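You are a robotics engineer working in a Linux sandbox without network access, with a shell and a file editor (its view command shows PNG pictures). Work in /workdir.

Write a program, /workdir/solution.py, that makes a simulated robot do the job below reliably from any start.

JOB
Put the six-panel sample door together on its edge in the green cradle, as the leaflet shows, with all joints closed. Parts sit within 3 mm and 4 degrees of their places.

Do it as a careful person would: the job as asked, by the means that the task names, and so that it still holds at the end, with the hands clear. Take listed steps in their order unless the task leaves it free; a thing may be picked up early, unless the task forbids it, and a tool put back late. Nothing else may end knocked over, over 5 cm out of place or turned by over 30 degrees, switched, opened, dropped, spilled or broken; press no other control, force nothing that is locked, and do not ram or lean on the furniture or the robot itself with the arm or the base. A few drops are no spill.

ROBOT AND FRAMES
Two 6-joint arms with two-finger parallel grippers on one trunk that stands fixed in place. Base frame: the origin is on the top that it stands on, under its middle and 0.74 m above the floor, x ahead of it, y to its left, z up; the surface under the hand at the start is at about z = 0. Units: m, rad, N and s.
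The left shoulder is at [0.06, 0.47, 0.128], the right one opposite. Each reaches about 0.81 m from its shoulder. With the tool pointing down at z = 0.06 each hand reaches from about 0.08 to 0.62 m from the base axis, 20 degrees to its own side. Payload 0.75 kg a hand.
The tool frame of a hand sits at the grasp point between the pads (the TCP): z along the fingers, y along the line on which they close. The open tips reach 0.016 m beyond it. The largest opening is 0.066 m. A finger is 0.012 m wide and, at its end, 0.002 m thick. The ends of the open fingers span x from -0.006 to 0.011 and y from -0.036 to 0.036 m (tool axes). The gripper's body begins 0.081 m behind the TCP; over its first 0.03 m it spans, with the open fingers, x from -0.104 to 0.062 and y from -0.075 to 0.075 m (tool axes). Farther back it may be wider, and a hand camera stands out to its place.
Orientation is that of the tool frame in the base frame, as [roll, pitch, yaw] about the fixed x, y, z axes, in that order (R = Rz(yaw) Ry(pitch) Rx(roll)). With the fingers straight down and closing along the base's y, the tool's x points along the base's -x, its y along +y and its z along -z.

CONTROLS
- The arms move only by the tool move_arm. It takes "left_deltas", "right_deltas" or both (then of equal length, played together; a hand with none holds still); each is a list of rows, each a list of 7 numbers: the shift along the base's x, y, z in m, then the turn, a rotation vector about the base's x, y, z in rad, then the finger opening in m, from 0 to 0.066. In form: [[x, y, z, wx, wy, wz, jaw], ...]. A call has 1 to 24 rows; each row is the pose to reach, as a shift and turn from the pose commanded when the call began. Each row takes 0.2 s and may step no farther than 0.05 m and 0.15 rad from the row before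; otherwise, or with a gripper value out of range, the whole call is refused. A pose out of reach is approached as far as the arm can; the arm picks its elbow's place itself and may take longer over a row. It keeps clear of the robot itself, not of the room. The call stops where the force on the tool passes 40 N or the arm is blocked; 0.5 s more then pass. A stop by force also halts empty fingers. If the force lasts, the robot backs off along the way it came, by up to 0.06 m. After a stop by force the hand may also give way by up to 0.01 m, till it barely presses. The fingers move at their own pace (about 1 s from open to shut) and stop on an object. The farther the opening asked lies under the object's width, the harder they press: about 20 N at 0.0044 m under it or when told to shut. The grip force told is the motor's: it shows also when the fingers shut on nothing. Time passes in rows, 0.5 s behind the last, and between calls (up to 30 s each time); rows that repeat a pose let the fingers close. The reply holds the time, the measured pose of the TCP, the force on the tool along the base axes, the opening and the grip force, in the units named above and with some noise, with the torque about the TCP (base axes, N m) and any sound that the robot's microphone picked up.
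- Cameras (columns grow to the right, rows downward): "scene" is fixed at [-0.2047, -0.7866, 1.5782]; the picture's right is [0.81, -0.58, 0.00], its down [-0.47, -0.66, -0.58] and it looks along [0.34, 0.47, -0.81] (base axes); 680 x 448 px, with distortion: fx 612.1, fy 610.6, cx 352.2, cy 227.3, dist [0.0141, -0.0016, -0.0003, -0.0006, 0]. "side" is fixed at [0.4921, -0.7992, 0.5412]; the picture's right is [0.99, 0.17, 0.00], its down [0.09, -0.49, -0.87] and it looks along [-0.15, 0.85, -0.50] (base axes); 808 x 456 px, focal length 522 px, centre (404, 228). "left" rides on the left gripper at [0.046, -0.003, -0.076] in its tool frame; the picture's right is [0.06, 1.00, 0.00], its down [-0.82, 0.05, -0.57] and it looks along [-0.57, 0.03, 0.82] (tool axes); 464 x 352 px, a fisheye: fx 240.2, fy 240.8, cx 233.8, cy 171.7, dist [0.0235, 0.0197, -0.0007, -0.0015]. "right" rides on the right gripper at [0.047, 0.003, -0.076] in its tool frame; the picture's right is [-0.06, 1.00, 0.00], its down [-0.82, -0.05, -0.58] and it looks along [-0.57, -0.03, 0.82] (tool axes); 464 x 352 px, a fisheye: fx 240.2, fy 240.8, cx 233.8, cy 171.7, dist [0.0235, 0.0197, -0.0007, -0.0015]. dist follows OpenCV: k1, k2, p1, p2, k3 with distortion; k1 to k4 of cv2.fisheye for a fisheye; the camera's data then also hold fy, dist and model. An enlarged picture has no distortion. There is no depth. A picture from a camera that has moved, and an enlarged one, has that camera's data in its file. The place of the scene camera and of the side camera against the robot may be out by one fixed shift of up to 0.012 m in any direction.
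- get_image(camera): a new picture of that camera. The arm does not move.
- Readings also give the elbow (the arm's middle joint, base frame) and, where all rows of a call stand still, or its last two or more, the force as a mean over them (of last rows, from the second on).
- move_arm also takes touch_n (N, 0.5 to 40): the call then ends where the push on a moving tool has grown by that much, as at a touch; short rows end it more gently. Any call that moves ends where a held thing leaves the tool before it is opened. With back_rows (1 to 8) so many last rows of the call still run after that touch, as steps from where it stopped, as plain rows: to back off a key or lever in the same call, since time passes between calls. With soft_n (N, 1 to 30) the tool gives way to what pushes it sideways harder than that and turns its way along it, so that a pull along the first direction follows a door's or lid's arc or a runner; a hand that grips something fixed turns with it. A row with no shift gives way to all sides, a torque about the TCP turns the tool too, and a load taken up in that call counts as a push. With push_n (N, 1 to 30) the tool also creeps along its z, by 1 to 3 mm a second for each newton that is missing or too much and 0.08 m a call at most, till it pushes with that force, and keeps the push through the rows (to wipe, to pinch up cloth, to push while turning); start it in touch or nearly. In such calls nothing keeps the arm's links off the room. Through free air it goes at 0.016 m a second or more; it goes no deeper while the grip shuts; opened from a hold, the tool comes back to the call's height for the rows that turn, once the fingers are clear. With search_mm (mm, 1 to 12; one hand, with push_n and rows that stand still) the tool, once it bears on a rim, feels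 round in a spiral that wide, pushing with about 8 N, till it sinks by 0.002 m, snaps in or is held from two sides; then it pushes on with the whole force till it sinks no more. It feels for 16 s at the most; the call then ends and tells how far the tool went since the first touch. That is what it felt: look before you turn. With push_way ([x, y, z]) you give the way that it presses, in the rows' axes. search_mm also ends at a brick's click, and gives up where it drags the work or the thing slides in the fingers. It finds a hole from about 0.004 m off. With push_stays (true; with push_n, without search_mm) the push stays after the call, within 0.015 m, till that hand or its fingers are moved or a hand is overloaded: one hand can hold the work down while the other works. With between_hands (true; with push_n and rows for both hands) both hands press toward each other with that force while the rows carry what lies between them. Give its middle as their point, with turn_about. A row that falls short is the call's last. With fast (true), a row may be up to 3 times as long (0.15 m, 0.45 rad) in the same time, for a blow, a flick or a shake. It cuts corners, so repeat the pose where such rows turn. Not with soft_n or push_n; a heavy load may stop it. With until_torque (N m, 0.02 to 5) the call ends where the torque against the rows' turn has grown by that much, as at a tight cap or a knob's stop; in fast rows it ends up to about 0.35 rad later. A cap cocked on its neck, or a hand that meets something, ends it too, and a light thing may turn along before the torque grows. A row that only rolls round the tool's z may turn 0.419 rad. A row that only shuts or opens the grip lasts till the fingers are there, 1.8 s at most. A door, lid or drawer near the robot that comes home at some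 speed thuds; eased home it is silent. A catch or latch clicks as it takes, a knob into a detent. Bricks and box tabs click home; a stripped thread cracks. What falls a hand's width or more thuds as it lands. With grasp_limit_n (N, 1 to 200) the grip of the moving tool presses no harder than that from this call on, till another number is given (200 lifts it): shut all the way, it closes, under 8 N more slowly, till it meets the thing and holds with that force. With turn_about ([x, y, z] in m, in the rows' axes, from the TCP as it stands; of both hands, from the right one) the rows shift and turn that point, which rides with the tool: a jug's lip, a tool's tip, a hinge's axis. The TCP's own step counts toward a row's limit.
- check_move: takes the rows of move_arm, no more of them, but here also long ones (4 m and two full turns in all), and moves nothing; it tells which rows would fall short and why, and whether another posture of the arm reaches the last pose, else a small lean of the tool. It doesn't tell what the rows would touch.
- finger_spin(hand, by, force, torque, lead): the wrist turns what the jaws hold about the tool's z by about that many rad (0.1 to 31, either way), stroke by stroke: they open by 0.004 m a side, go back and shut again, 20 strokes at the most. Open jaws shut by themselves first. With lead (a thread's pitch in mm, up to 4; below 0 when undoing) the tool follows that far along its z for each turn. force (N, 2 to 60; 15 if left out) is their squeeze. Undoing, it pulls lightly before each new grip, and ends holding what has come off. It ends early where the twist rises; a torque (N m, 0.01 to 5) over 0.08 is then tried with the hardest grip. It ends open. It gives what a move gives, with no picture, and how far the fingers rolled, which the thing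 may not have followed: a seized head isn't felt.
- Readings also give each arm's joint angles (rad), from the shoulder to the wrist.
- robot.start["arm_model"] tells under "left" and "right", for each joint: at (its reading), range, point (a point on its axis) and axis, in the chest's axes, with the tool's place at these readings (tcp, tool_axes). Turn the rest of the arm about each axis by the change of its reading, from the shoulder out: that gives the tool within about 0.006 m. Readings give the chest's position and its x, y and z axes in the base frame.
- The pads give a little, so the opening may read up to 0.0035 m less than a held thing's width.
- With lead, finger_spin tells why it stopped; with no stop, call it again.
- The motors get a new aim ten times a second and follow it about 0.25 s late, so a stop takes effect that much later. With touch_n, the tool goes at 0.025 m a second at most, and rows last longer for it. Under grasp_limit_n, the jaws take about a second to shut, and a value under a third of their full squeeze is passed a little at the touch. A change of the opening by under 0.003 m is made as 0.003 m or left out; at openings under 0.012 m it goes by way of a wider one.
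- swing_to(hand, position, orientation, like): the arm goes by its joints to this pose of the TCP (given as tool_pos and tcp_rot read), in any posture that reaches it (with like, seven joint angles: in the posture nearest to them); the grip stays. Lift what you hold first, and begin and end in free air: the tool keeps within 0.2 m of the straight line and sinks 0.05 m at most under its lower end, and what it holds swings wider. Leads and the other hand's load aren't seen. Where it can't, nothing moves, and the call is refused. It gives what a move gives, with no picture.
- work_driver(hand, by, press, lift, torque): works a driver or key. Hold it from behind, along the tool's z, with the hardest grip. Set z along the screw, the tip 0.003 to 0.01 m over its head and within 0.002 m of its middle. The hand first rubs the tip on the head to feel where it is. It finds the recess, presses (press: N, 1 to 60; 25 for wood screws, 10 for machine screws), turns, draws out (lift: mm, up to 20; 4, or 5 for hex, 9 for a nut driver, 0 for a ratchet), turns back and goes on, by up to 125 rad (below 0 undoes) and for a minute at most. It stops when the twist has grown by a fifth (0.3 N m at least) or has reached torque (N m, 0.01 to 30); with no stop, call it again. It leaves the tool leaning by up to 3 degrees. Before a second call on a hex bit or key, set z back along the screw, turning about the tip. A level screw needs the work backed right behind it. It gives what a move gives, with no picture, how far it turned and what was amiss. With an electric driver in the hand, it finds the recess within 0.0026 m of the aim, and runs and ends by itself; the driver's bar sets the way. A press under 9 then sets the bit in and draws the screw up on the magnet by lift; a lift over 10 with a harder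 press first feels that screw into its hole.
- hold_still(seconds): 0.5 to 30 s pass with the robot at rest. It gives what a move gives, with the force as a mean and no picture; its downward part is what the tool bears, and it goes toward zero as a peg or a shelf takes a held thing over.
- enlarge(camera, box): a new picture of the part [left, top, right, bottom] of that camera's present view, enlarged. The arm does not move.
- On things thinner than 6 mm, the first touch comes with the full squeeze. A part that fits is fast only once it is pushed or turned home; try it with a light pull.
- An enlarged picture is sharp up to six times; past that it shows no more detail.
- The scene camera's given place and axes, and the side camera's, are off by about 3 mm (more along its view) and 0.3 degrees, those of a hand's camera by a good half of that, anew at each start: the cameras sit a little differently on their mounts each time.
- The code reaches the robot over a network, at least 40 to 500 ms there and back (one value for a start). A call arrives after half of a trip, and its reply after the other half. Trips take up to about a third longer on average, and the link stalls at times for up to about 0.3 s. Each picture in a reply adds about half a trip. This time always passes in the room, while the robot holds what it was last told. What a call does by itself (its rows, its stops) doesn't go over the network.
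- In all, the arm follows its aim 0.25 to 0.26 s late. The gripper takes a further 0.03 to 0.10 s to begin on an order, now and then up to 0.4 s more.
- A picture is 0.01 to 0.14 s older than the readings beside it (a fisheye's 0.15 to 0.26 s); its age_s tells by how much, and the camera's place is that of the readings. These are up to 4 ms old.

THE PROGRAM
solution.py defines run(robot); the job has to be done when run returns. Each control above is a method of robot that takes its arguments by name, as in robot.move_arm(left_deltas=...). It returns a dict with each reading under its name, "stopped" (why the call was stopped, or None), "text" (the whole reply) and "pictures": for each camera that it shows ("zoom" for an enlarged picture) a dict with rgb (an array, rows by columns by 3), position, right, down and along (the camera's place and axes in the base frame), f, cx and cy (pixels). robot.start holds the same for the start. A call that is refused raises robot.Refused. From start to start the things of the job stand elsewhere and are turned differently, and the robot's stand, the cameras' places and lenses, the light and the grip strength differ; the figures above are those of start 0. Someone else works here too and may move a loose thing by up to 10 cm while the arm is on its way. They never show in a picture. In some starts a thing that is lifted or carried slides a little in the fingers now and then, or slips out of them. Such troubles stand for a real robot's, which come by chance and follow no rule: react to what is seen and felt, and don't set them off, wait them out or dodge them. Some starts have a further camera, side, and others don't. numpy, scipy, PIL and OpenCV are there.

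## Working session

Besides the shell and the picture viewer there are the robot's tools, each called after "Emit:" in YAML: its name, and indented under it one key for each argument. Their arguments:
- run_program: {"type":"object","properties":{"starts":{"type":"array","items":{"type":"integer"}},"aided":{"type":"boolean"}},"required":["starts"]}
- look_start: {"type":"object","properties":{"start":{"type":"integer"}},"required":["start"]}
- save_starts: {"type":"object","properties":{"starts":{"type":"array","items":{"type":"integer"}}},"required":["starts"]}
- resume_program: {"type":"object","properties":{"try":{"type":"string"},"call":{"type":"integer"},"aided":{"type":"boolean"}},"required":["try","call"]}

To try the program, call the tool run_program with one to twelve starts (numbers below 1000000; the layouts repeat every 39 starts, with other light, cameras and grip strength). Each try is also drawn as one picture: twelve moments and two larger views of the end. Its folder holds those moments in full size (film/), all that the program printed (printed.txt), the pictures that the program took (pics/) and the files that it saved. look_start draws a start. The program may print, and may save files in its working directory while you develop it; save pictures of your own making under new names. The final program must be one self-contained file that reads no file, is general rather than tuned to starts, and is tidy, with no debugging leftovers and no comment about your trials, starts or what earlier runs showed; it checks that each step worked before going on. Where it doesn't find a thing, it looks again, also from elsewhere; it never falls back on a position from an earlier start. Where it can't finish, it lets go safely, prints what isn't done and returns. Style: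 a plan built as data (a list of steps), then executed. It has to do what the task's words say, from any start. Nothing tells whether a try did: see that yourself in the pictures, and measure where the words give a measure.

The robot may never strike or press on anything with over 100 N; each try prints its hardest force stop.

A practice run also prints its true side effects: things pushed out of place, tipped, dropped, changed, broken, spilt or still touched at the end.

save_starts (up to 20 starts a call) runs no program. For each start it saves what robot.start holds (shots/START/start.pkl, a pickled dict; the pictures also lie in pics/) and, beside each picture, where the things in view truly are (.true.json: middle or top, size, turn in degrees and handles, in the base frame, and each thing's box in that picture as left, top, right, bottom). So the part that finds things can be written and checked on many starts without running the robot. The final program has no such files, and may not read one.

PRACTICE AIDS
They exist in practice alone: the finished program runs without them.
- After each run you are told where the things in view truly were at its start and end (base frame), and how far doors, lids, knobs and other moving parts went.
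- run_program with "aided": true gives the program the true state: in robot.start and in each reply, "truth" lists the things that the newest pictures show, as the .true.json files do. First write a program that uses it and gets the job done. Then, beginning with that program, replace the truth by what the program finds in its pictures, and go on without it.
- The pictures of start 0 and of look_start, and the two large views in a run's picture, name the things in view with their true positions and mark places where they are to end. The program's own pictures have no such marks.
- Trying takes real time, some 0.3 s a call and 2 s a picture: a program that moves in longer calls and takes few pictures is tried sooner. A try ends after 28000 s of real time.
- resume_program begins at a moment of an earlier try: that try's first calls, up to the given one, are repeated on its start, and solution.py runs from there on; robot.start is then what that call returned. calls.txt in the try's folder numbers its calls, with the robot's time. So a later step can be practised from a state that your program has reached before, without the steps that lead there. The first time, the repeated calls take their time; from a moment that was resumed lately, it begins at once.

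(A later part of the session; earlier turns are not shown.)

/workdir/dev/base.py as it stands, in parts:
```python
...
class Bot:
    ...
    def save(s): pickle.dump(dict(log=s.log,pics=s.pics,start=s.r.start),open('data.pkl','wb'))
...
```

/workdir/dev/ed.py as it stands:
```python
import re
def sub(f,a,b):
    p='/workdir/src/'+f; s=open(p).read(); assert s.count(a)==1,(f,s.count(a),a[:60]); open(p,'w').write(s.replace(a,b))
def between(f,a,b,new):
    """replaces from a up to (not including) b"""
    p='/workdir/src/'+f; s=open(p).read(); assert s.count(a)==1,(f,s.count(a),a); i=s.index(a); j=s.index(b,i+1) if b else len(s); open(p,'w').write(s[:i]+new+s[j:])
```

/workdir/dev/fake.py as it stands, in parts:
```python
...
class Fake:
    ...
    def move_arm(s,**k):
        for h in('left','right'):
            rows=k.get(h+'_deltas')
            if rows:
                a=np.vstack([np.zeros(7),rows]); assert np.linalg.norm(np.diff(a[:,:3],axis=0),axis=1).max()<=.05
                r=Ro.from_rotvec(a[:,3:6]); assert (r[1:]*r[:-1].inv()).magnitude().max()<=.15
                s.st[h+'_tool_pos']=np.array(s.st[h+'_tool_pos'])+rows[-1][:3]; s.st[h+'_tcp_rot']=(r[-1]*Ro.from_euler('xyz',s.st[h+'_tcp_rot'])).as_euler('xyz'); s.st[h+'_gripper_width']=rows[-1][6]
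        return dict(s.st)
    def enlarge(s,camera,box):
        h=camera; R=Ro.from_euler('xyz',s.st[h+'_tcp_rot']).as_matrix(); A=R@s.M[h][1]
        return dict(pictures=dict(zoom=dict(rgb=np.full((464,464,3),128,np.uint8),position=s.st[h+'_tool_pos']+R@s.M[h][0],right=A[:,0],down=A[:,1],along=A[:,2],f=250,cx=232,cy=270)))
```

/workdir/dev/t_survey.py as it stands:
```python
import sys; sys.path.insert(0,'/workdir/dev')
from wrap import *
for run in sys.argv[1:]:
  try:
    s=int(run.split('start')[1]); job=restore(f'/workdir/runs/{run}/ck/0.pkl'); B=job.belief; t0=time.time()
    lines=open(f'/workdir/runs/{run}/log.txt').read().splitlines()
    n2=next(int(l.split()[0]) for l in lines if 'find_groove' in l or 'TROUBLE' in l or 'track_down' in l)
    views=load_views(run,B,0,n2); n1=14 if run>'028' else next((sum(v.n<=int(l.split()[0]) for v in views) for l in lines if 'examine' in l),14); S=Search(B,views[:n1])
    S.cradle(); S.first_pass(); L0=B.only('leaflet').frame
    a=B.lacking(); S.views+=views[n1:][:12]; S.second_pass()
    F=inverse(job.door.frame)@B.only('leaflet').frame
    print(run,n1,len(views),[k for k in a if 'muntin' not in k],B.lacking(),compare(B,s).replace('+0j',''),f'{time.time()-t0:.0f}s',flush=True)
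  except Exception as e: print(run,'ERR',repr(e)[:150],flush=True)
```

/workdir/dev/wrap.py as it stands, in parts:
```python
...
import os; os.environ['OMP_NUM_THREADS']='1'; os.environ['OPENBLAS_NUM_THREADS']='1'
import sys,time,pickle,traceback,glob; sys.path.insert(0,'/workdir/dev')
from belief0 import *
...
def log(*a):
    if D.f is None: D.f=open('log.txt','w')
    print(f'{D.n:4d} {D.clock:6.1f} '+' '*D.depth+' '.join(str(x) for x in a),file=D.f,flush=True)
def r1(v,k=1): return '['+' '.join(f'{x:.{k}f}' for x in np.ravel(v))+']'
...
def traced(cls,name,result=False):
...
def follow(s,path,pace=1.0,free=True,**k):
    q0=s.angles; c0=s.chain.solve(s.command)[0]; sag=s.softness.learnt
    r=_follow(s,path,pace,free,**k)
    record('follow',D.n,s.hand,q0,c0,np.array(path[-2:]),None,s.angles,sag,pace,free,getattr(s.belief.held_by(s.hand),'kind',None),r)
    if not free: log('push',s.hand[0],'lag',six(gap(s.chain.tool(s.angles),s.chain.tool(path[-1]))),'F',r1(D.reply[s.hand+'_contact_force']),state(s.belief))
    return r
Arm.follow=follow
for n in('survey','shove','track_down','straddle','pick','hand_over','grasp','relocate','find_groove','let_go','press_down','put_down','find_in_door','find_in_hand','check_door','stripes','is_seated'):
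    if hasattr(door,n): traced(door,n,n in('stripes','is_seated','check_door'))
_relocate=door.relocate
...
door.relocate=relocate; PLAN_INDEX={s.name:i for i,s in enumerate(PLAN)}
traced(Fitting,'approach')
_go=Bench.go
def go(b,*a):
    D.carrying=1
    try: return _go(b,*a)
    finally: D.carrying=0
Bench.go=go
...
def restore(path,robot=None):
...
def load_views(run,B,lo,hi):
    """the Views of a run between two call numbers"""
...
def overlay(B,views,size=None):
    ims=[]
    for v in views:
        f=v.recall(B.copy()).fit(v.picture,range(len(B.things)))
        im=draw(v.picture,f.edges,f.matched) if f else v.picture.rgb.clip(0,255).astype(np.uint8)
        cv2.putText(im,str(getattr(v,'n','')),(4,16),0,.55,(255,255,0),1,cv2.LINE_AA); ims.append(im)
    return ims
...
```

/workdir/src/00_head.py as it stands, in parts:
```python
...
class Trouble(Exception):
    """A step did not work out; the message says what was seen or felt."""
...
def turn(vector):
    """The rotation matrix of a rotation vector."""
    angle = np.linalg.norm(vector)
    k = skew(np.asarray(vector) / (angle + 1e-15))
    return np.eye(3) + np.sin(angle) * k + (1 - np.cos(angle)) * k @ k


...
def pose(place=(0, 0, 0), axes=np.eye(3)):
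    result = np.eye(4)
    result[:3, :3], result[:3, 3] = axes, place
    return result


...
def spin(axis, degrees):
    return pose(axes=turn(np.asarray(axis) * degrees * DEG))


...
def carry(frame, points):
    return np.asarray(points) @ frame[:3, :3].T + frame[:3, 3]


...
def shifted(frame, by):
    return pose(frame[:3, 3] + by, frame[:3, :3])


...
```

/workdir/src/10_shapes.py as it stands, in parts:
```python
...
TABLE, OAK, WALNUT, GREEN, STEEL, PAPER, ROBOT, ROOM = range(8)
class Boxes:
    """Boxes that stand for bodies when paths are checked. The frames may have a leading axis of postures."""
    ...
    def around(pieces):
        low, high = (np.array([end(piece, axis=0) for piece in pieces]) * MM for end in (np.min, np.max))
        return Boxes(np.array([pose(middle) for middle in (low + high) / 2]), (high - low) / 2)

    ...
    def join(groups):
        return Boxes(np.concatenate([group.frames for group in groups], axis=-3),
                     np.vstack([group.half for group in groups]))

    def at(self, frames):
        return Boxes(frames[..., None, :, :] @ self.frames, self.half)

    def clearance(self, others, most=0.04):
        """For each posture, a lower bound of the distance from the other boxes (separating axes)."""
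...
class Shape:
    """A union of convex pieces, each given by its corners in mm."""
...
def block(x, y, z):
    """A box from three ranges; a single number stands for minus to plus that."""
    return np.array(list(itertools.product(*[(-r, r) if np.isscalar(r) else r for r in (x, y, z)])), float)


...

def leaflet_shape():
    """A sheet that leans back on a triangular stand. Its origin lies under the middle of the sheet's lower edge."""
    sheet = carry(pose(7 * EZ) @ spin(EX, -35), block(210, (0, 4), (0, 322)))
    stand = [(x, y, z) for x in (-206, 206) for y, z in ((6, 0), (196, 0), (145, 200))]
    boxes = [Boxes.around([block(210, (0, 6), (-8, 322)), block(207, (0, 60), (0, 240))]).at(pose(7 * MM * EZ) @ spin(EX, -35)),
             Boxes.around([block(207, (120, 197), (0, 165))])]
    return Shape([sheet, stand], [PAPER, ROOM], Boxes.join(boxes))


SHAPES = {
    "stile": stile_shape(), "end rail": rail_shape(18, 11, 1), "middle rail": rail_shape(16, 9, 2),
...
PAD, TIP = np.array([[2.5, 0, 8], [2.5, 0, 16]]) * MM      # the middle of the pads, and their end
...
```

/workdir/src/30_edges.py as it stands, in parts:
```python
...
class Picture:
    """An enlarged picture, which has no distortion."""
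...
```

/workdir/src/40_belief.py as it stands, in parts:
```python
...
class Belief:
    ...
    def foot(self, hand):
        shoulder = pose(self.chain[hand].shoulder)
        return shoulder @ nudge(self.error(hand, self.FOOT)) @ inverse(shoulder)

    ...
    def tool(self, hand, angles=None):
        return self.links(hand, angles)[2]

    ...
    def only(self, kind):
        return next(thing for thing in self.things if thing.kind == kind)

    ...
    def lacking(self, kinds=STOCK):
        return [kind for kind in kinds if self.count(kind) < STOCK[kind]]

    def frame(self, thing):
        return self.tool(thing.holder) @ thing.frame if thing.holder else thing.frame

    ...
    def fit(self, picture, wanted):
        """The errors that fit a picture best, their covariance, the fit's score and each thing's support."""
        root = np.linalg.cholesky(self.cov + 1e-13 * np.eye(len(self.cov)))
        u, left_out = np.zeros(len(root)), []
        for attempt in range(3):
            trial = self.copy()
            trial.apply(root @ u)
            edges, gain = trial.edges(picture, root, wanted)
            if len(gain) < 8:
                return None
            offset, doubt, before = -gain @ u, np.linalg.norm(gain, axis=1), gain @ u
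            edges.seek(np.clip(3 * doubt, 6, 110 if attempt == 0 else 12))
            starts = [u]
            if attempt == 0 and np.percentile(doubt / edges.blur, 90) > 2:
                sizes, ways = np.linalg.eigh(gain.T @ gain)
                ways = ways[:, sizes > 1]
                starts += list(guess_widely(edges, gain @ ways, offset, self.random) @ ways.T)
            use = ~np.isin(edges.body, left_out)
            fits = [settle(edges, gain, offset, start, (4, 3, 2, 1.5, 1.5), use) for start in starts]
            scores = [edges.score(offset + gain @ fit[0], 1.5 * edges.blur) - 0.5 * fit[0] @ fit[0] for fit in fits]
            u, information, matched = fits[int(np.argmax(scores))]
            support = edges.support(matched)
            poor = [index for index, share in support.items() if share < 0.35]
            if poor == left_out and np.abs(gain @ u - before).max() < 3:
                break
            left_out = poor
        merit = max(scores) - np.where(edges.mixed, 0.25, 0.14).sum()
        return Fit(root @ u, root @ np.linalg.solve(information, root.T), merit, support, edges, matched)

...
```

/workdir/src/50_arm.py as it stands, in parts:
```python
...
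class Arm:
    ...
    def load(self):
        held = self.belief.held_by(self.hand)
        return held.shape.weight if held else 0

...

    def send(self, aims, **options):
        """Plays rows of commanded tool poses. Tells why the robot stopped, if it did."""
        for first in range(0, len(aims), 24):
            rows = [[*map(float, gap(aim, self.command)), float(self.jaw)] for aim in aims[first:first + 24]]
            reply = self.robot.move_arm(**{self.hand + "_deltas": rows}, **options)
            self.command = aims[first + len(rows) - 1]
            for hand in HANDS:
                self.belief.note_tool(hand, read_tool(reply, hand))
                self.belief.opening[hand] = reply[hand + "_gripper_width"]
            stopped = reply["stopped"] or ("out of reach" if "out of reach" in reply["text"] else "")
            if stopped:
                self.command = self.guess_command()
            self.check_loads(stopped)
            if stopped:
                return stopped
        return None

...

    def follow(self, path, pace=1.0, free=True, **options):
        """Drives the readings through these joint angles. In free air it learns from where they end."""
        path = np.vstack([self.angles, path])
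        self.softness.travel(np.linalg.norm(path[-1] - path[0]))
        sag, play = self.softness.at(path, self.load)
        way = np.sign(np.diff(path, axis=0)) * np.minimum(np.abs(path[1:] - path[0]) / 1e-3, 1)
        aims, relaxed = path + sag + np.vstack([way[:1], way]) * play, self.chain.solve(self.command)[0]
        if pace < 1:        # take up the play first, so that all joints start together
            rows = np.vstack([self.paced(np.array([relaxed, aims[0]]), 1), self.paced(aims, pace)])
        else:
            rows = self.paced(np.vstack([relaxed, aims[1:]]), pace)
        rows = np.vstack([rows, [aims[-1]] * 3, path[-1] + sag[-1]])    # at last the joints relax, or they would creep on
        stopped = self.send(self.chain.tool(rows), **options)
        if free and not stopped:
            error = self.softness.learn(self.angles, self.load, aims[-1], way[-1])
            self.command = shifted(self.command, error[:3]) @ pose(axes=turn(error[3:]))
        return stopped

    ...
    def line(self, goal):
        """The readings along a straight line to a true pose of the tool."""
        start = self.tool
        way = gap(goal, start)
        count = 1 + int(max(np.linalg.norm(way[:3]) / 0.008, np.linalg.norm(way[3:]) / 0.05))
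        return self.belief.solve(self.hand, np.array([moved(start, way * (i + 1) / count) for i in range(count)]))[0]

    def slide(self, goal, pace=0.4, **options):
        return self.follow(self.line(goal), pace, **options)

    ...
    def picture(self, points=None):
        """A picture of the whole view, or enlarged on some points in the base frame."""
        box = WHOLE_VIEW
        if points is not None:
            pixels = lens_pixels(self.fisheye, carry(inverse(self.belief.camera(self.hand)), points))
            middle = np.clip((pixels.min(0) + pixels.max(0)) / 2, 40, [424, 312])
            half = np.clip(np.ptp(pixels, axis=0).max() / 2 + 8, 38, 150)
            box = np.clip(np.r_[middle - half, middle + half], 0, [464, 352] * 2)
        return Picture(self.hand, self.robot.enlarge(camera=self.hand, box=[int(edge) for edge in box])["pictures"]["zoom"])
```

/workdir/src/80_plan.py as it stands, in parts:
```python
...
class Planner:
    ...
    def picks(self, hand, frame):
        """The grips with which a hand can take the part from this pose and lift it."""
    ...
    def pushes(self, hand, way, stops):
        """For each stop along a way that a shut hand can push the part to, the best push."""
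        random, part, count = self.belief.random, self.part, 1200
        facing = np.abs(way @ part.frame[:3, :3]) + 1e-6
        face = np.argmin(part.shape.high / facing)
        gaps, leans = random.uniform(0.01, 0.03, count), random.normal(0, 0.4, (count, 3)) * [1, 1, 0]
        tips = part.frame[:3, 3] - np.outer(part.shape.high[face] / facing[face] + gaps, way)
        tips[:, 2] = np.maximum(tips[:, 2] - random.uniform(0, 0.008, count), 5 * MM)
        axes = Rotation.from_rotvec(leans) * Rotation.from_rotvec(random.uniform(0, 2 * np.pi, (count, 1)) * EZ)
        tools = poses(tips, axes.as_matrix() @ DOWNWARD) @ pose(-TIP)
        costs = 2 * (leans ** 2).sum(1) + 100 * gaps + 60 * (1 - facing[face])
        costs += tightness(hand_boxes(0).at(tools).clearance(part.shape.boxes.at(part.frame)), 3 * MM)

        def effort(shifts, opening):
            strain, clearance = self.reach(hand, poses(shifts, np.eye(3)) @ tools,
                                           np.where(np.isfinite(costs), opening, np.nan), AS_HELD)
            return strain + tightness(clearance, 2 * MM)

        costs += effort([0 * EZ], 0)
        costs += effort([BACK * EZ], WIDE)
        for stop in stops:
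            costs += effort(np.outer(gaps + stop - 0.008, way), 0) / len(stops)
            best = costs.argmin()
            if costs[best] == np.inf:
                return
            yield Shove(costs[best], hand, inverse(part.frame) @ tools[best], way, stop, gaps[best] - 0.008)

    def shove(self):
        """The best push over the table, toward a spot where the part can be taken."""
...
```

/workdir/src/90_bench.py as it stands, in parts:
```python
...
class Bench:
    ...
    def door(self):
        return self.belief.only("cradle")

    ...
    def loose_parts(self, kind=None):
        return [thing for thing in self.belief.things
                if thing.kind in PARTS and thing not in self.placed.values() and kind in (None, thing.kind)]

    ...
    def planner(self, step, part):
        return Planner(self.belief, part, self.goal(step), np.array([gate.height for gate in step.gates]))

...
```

View /tmp/m.png

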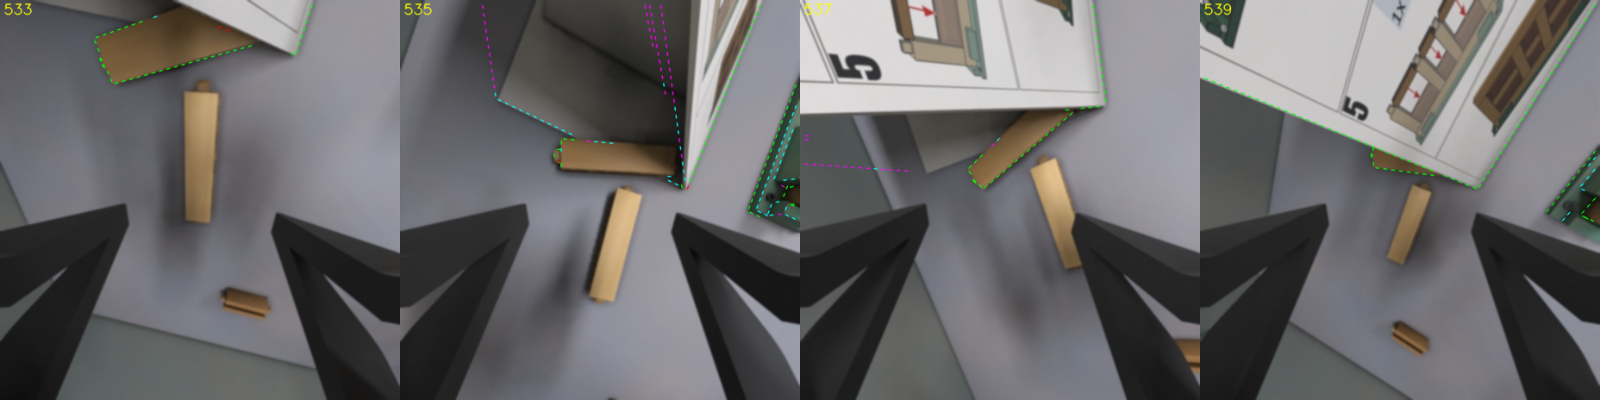

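```bash
cd /workdir; python - <<'E'
import sys; sys.path.insert(0,'/workdir/dev')
from ed import *
between('10_shapes.py','def leaflet_shape():','SHAPES = {','''def leaflet_shape():
    """A sheet that leans back on a prop. Its origin lies under the middle of the sheet's lower edge."""
    plates = [(block(210, (0, 6), (-6, 322)), 7 * EZ, -35), (block(207, (-5, 3), (0, 185)), 196 * EY, 23)]
    return Shape([carry(pose(foot) @ spin(EX, lean), plate) for plate, foot, lean in plates], [PAPER, ROOM], Boxes.join(
        [Boxes.around([plate]).at(pose(foot * MM) @ spin(EX, lean)) for plate, foot, lean in plates]))


''')
sub('10_shapes.py','(-6, 322)','(0, 322)')
E
cat > /tmp/a.py <<'E'
import sys; sys.path.insert(0,'/workdir/dev')
from wrap import *
job=restore('/workdir/runs/031_start34/ck/10x.pkl'); B=job.belief
L=B.only('leaflet'); L.frame=pickle.load(open('/tmp/L34.pkl','rb'))
views=load_views('031_start34',B,30,50)+load_views('031_start34',B,535,537); ims=overlay(B,views)
Image.fromarray(np.hstack([cv2.resize(i,(400,400)) for i in ims[-2:]+ims[:2]])).save('/tmp/m.png')
p=job.loose_parts('long muntin')[0]; print(p.shape.boxes.at(p.frame).clearance(L.shape.boxes.at(L.frame)))
pl=job.planner(PLAN[10],p); print([len(pl.picks(h,p.frame)) for h in HANDS]); t=time.time(); s=pl.shove(); print(s.cost,s.hand,s.way,s.far,time.time()-t)
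E
python /tmp/a.py
```

```text
[0.01]
[0, 0]
28.80693566786575 left [-0.01 -1.    0.  ] 0.04 4.6488165855407715
```

View /tmp/m.png

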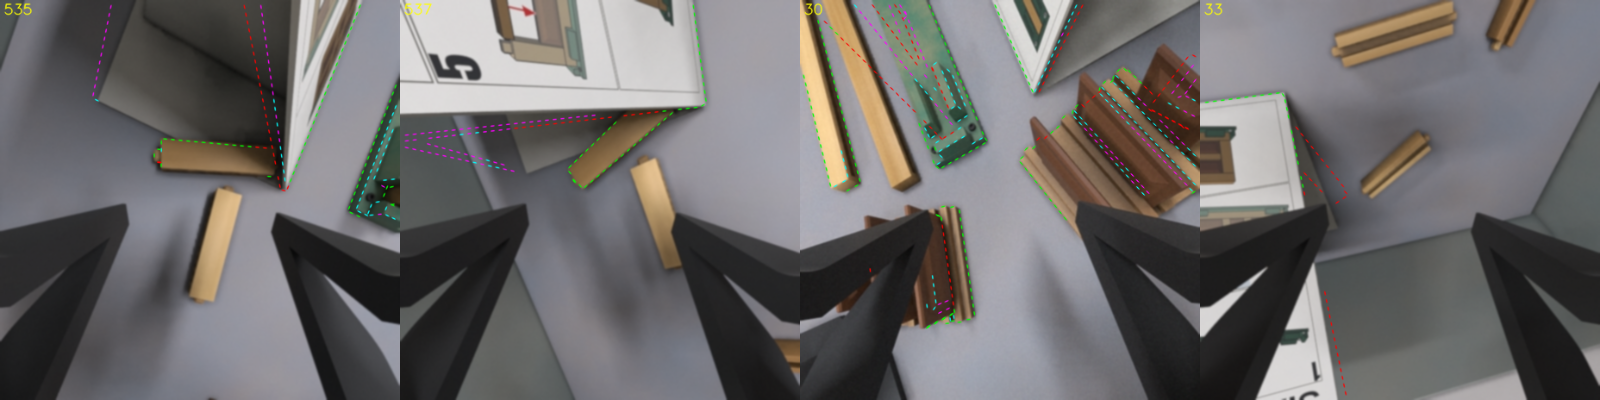

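```bash
cd /workdir; python - <<'E'
import sys; sys.path.insert(0,'/workdir/dev')
from ed import *
between('10_shapes.py','def leaflet_shape():','SHAPES = {','''def leaflet_shape():
    """A sheet that leans back over its foot. Its origin lies under the middle of the sheet's lower edge."""
    sheet, lean = block(210, (0, 6), (0, 322)), spin(EX, -35)
    return Shape([carry(shifted(lean, 7 * EZ), sheet)], PAPER,
                 Boxes.join([Boxes.around([sheet, block(190, (0, 60), (0, 240))]).at(shifted(lean, 7 * MM * EZ)),
                             Boxes.around([block(190, (110, 197), (0, 150))])]))


''')
between('80_plan.py','        facing = np.abs(way @ part.frame[:3, :3]) + 1e-6','        axes = Rotation.from_rotvec(leans)','''        across, along = np.cross(EZ, way), way @ part.frame[:3, :3] + 1e-6
        aside = random.uniform(-0.8, 0.8, count) * (random.random(count) < 0.5)
        aside *= np.abs(across @ part.frame[:3, :3]) @ part.shape.high
        depths = part.shape.high / np.abs(along) + np.outer(aside, across @ part.frame[:3, :3] / along)     # of its faces
        gaps, leans = random.uniform(0.01, 0.03, count), random.normal(0, 0.45, (count, 3)) * [1, 1, 0]
        tips = part.frame[:3, 3] + np.outer(aside, across) - np.outer(depths.min(1) + gaps, way)
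        tips[:, 2] = np.maximum(tips[:, 2] - random.uniform(0, 0.008, count), 5 * MM)
''')
sub('80_plan.py','''100 * gaps + 60 * (1 - facing[face])''','''100 * gaps + 60 * (1 - np.abs(along[depths.argmin(1)])) + 1000 * np.abs(aside)''')
sub('80_plan.py','self.part, 1200','self.part, 2400')
E
cat > /tmp/a.py <<'E'
import sys; sys.path.insert(0,'/workdir/dev')
from wrap import *
job=restore('/workdir/runs/031_start34/ck/10x.pkl'); B=job.belief
L=B.only('leaflet'); L.frame=pickle.load(open('/tmp/L34.pkl','rb'))
p=job.loose_parts('long muntin')[0]; print(p.shape.boxes.at(p.frame).clearance(L.shape.boxes.at(L.frame)))
pl=job.planner(PLAN[10],p); print([len(pl.picks(h,p.frame)) for h in HANDS])
for k in range(3):
    t=time.time(); s=pl.shove(); print(s.cost,s.hand,s.way,s.far,time.time()-t, s.hand and r1(carry(s.tool,TIP)*1e3,0), s.hand and r1((p.frame@s.tool)[:3,2],2))
for a in range(0,360,15):
    way=turn(a*DEG*EZ)@EX; ps=list(pl.pushes('left',way,np.arange(1,4)*.02))
    if ps: print(a,[f'{q.cost:.0f}' for q in ps],r1(carry(ps[-1].tool,TIP)*1e3,0),end='; ')
E
python /tmp/a.py
```

```text
[-0.01]
[0, 0]
inf None None 0 2.2597854137420654 None None
inf None None 0 2.1923882961273193 None None
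inf None None 0 2.0327537059783936 None None
165 ['44', '45', '45'] [77 -3 17]; 180 ['21', '22', '22'] [75 -4 12]; 195 ['5', '5', '5'] [80 -2 5]; 210 ['5', '5', '5'] [70 1 -14]; 225 ['27', '27', '30'] [84 3 -24]; 240 ['25', '26'] [30 3 -27]; 255 ['14', '16'] [14 -0 -22]; 270 ['8', '29'] [30 3 -37]; 285 ['4', '6'] [2 5 -33]; 300 ['5', '7'] [-6 4 -32]; 315 ['11', '11', '40'] [10 3 -38]; 330 ['20', '20', '24'] [-20 0 -23]; 345 ['32', '32', '34'] [-41 2 -27]; 
```

```bash
cd /workdir; python - <<'E'
import sys; sys.path.insert(0,'/workdir/dev')
from ed import *
sub('40_belief.py','''        root = np.linalg.cholesky(self.cov + 1e-13 * np.eye(len(self.cov)))
''','''        variances, axes = np.linalg.eigh(self.cov)
        root = axes * np.sqrt(np.maximum(variances, 0))
''')
sub('50_arm.py','''            reply = self.robot.move_arm(**{self.hand + "_deltas": rows}, **options)
''','''            reply = self.call(self.robot.move_arm, **{self.hand + "_deltas": rows})
''')
sub('50_arm.py','''    def send(self, aims, **options):''','''    def call(self, control, **arguments):
        try:
            return control(**arguments)
        except self.robot.Refused as refusal:
            raise Trouble(f"the robot refused: {refusal}") from refusal

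    def send(self, aims):''')
sub('50_arm.py','''def follow(self, path, pace=1.0, free=True, **options):''','''def follow(self, path, pace=1.0, free=True):''')
sub('50_arm.py','''self.send(self.chain.tool(rows), **options)''','''self.send(self.chain.tool(rows))''')
sub('50_arm.py','''    def slide(self, goal, pace=0.4, **options):
        return self.follow(self.line(goal), pace, **options)''','''    def slide(self, goal, pace=0.4, free=True):
        return self.follow(self.line(goal), pace, free)''')
sub('50_arm.py','''        return Picture(self.hand, self.robot.enlarge(camera=self.hand, box=[int(edge) for edge in box])["pictures"]["zoom"])''','''        reply = self.call(self.robot.enlarge, camera=self.hand, box=[int(edge) for edge in box])
        return Picture(self.hand, reply["pictures"]["zoom"])''')
s=open('/workdir/dev/wrap.py').read()
s=s.replace("'stripes','is_seated'):\n    if hasattr","'stripes','is_seated','start_afresh'):\n    if hasattr")
s=s.replace("traced(Fitting,'approach')","""traced(Fitting,'approach')
_survey=door.survey
def survey(job):
    _survey(job); s=int(os.getcwd().split('start')[-1]) if 'start' in os.getcwd() else None
    log('SURVEYED lacking',job.belief.lacking())
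door.survey=survey""")
open('/workdir/dev/wrap.py','w').write(s)
E
grep -n "touch_n\|\*\*options" src/*; python dev/names.py; echo "dict(seed=1,p=[0]*15)" > dev/drops.txt; cp dev/driver.py solution.py; python dev/t_survey.py 031_start38
```

```text
src/90_bench.py:50:    def space(self, hand, **options):
src/90_bench.py:51:        return Space(self.belief, hand, also=self.unseen, **options)
src/90_bench.py:94:    def face(self, hand, points, way, space=None, **options):
src/90_bench.py:96:        for angles in (space or self.space(hand)).viewpoints(points, way, **options)[:3]:
unused []
unused methods []
lines 2653 long 18
031_start38 14 24 [] [] n17 gauge 8-3j -0.6 worst [1.4 2.4 0.9 0.5 2.1 0.9] BAD  34s
```

```bash
cd /workdir; ls; ls src dev; cat dev/drops.txt dev/steps.txt dev/resume.txt; wc -l src/*; head -c 600 solution.py
```

```text
dev
pics
runs
shots
solution.py
src
start0
dev:
__pycache__
b0.pkl
b1.pkl
base.py
belief0.py
beliefs
bundle.py
bundle2.py
calib.py
cradle_fit.py
driver.py
drops.txt
ed.py
fake.py
kinfit.py
lib.py
lv.sh
mont.py
names.py
ortho.py
ov.py
plan_map.py
pm.py
resume.txt
sag.py
single_024.py
src_025
stats.py
steps.txt
sub.py
sysid.py
t_backlash.py
t_chart.py
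t_colour.py
t_ends.py
t_fric.py
t_fric2.py
t_plan.py
t_search.py
t_see.py
t_shove.py
t_stray.py
t_sup.py
t_survey.py
t_trace.py
t_wobble.py
top.py
truth0.json
wrap.py

src:
00_head.py
10_shapes.py
20_kin.py
30_edges.py
40_belief.py
50_arm.py
60_space.py
70_search.py
80_plan.py
85_steps.py
90_bench.py
91_find.py
92_take.py
93_fit.py
95_job.py
dict(seed=1,p=[0]*15)
15
/workdir/runs/028_start9/ck/6x.pkl
/workdir/runs/025_start4/ck/9_17_532.pkl
/workdir/runs/023_start11/ck/9.pkl
   120 src/00_head.py
   225 src/10_shapes.py
    84 src/20_kin.py
   203 src/30_edges.py
   312 src/40_belief.py
   182 src/50_arm.py
   113 src/60_space.py
   370 src/70_search.py
   274 src/80_plan.py
    51 src/85_steps.py
   127 src/90_bench.py
   142 src/91_find.py
   161 src/92_take.py
   187 src/93_fit.py
   102 src/95_job.py
  2653 total
import sys; sys.path.insert(0,'/workdir/dev')
from wrap import *
def run(robot):
    job,tag=begin(robot); tag=[int(x) for x in (tag or '0').rstrip('x').split('_')]
    cfg=eval(open('/workdir/dev/drops.txt').read()); D.rng=np.random.default_rng([cfg['seed'],int(abs(robot.start['left_tool_pos'][0])*1e4),int(abs(robot.start['right_tool_pos'][1])*1e4)])
    D.drops=[s.name for s,p in zip(PLAN,cfg['p']) if D.rng.random()<p]
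    try:
        if len(tag)>1:
            D.step=PLAN[tag[0]]
            try: door.relocate(job,D.step,job.belief.things[tag[1]])
            except Trouble as e: log('CAUG
```

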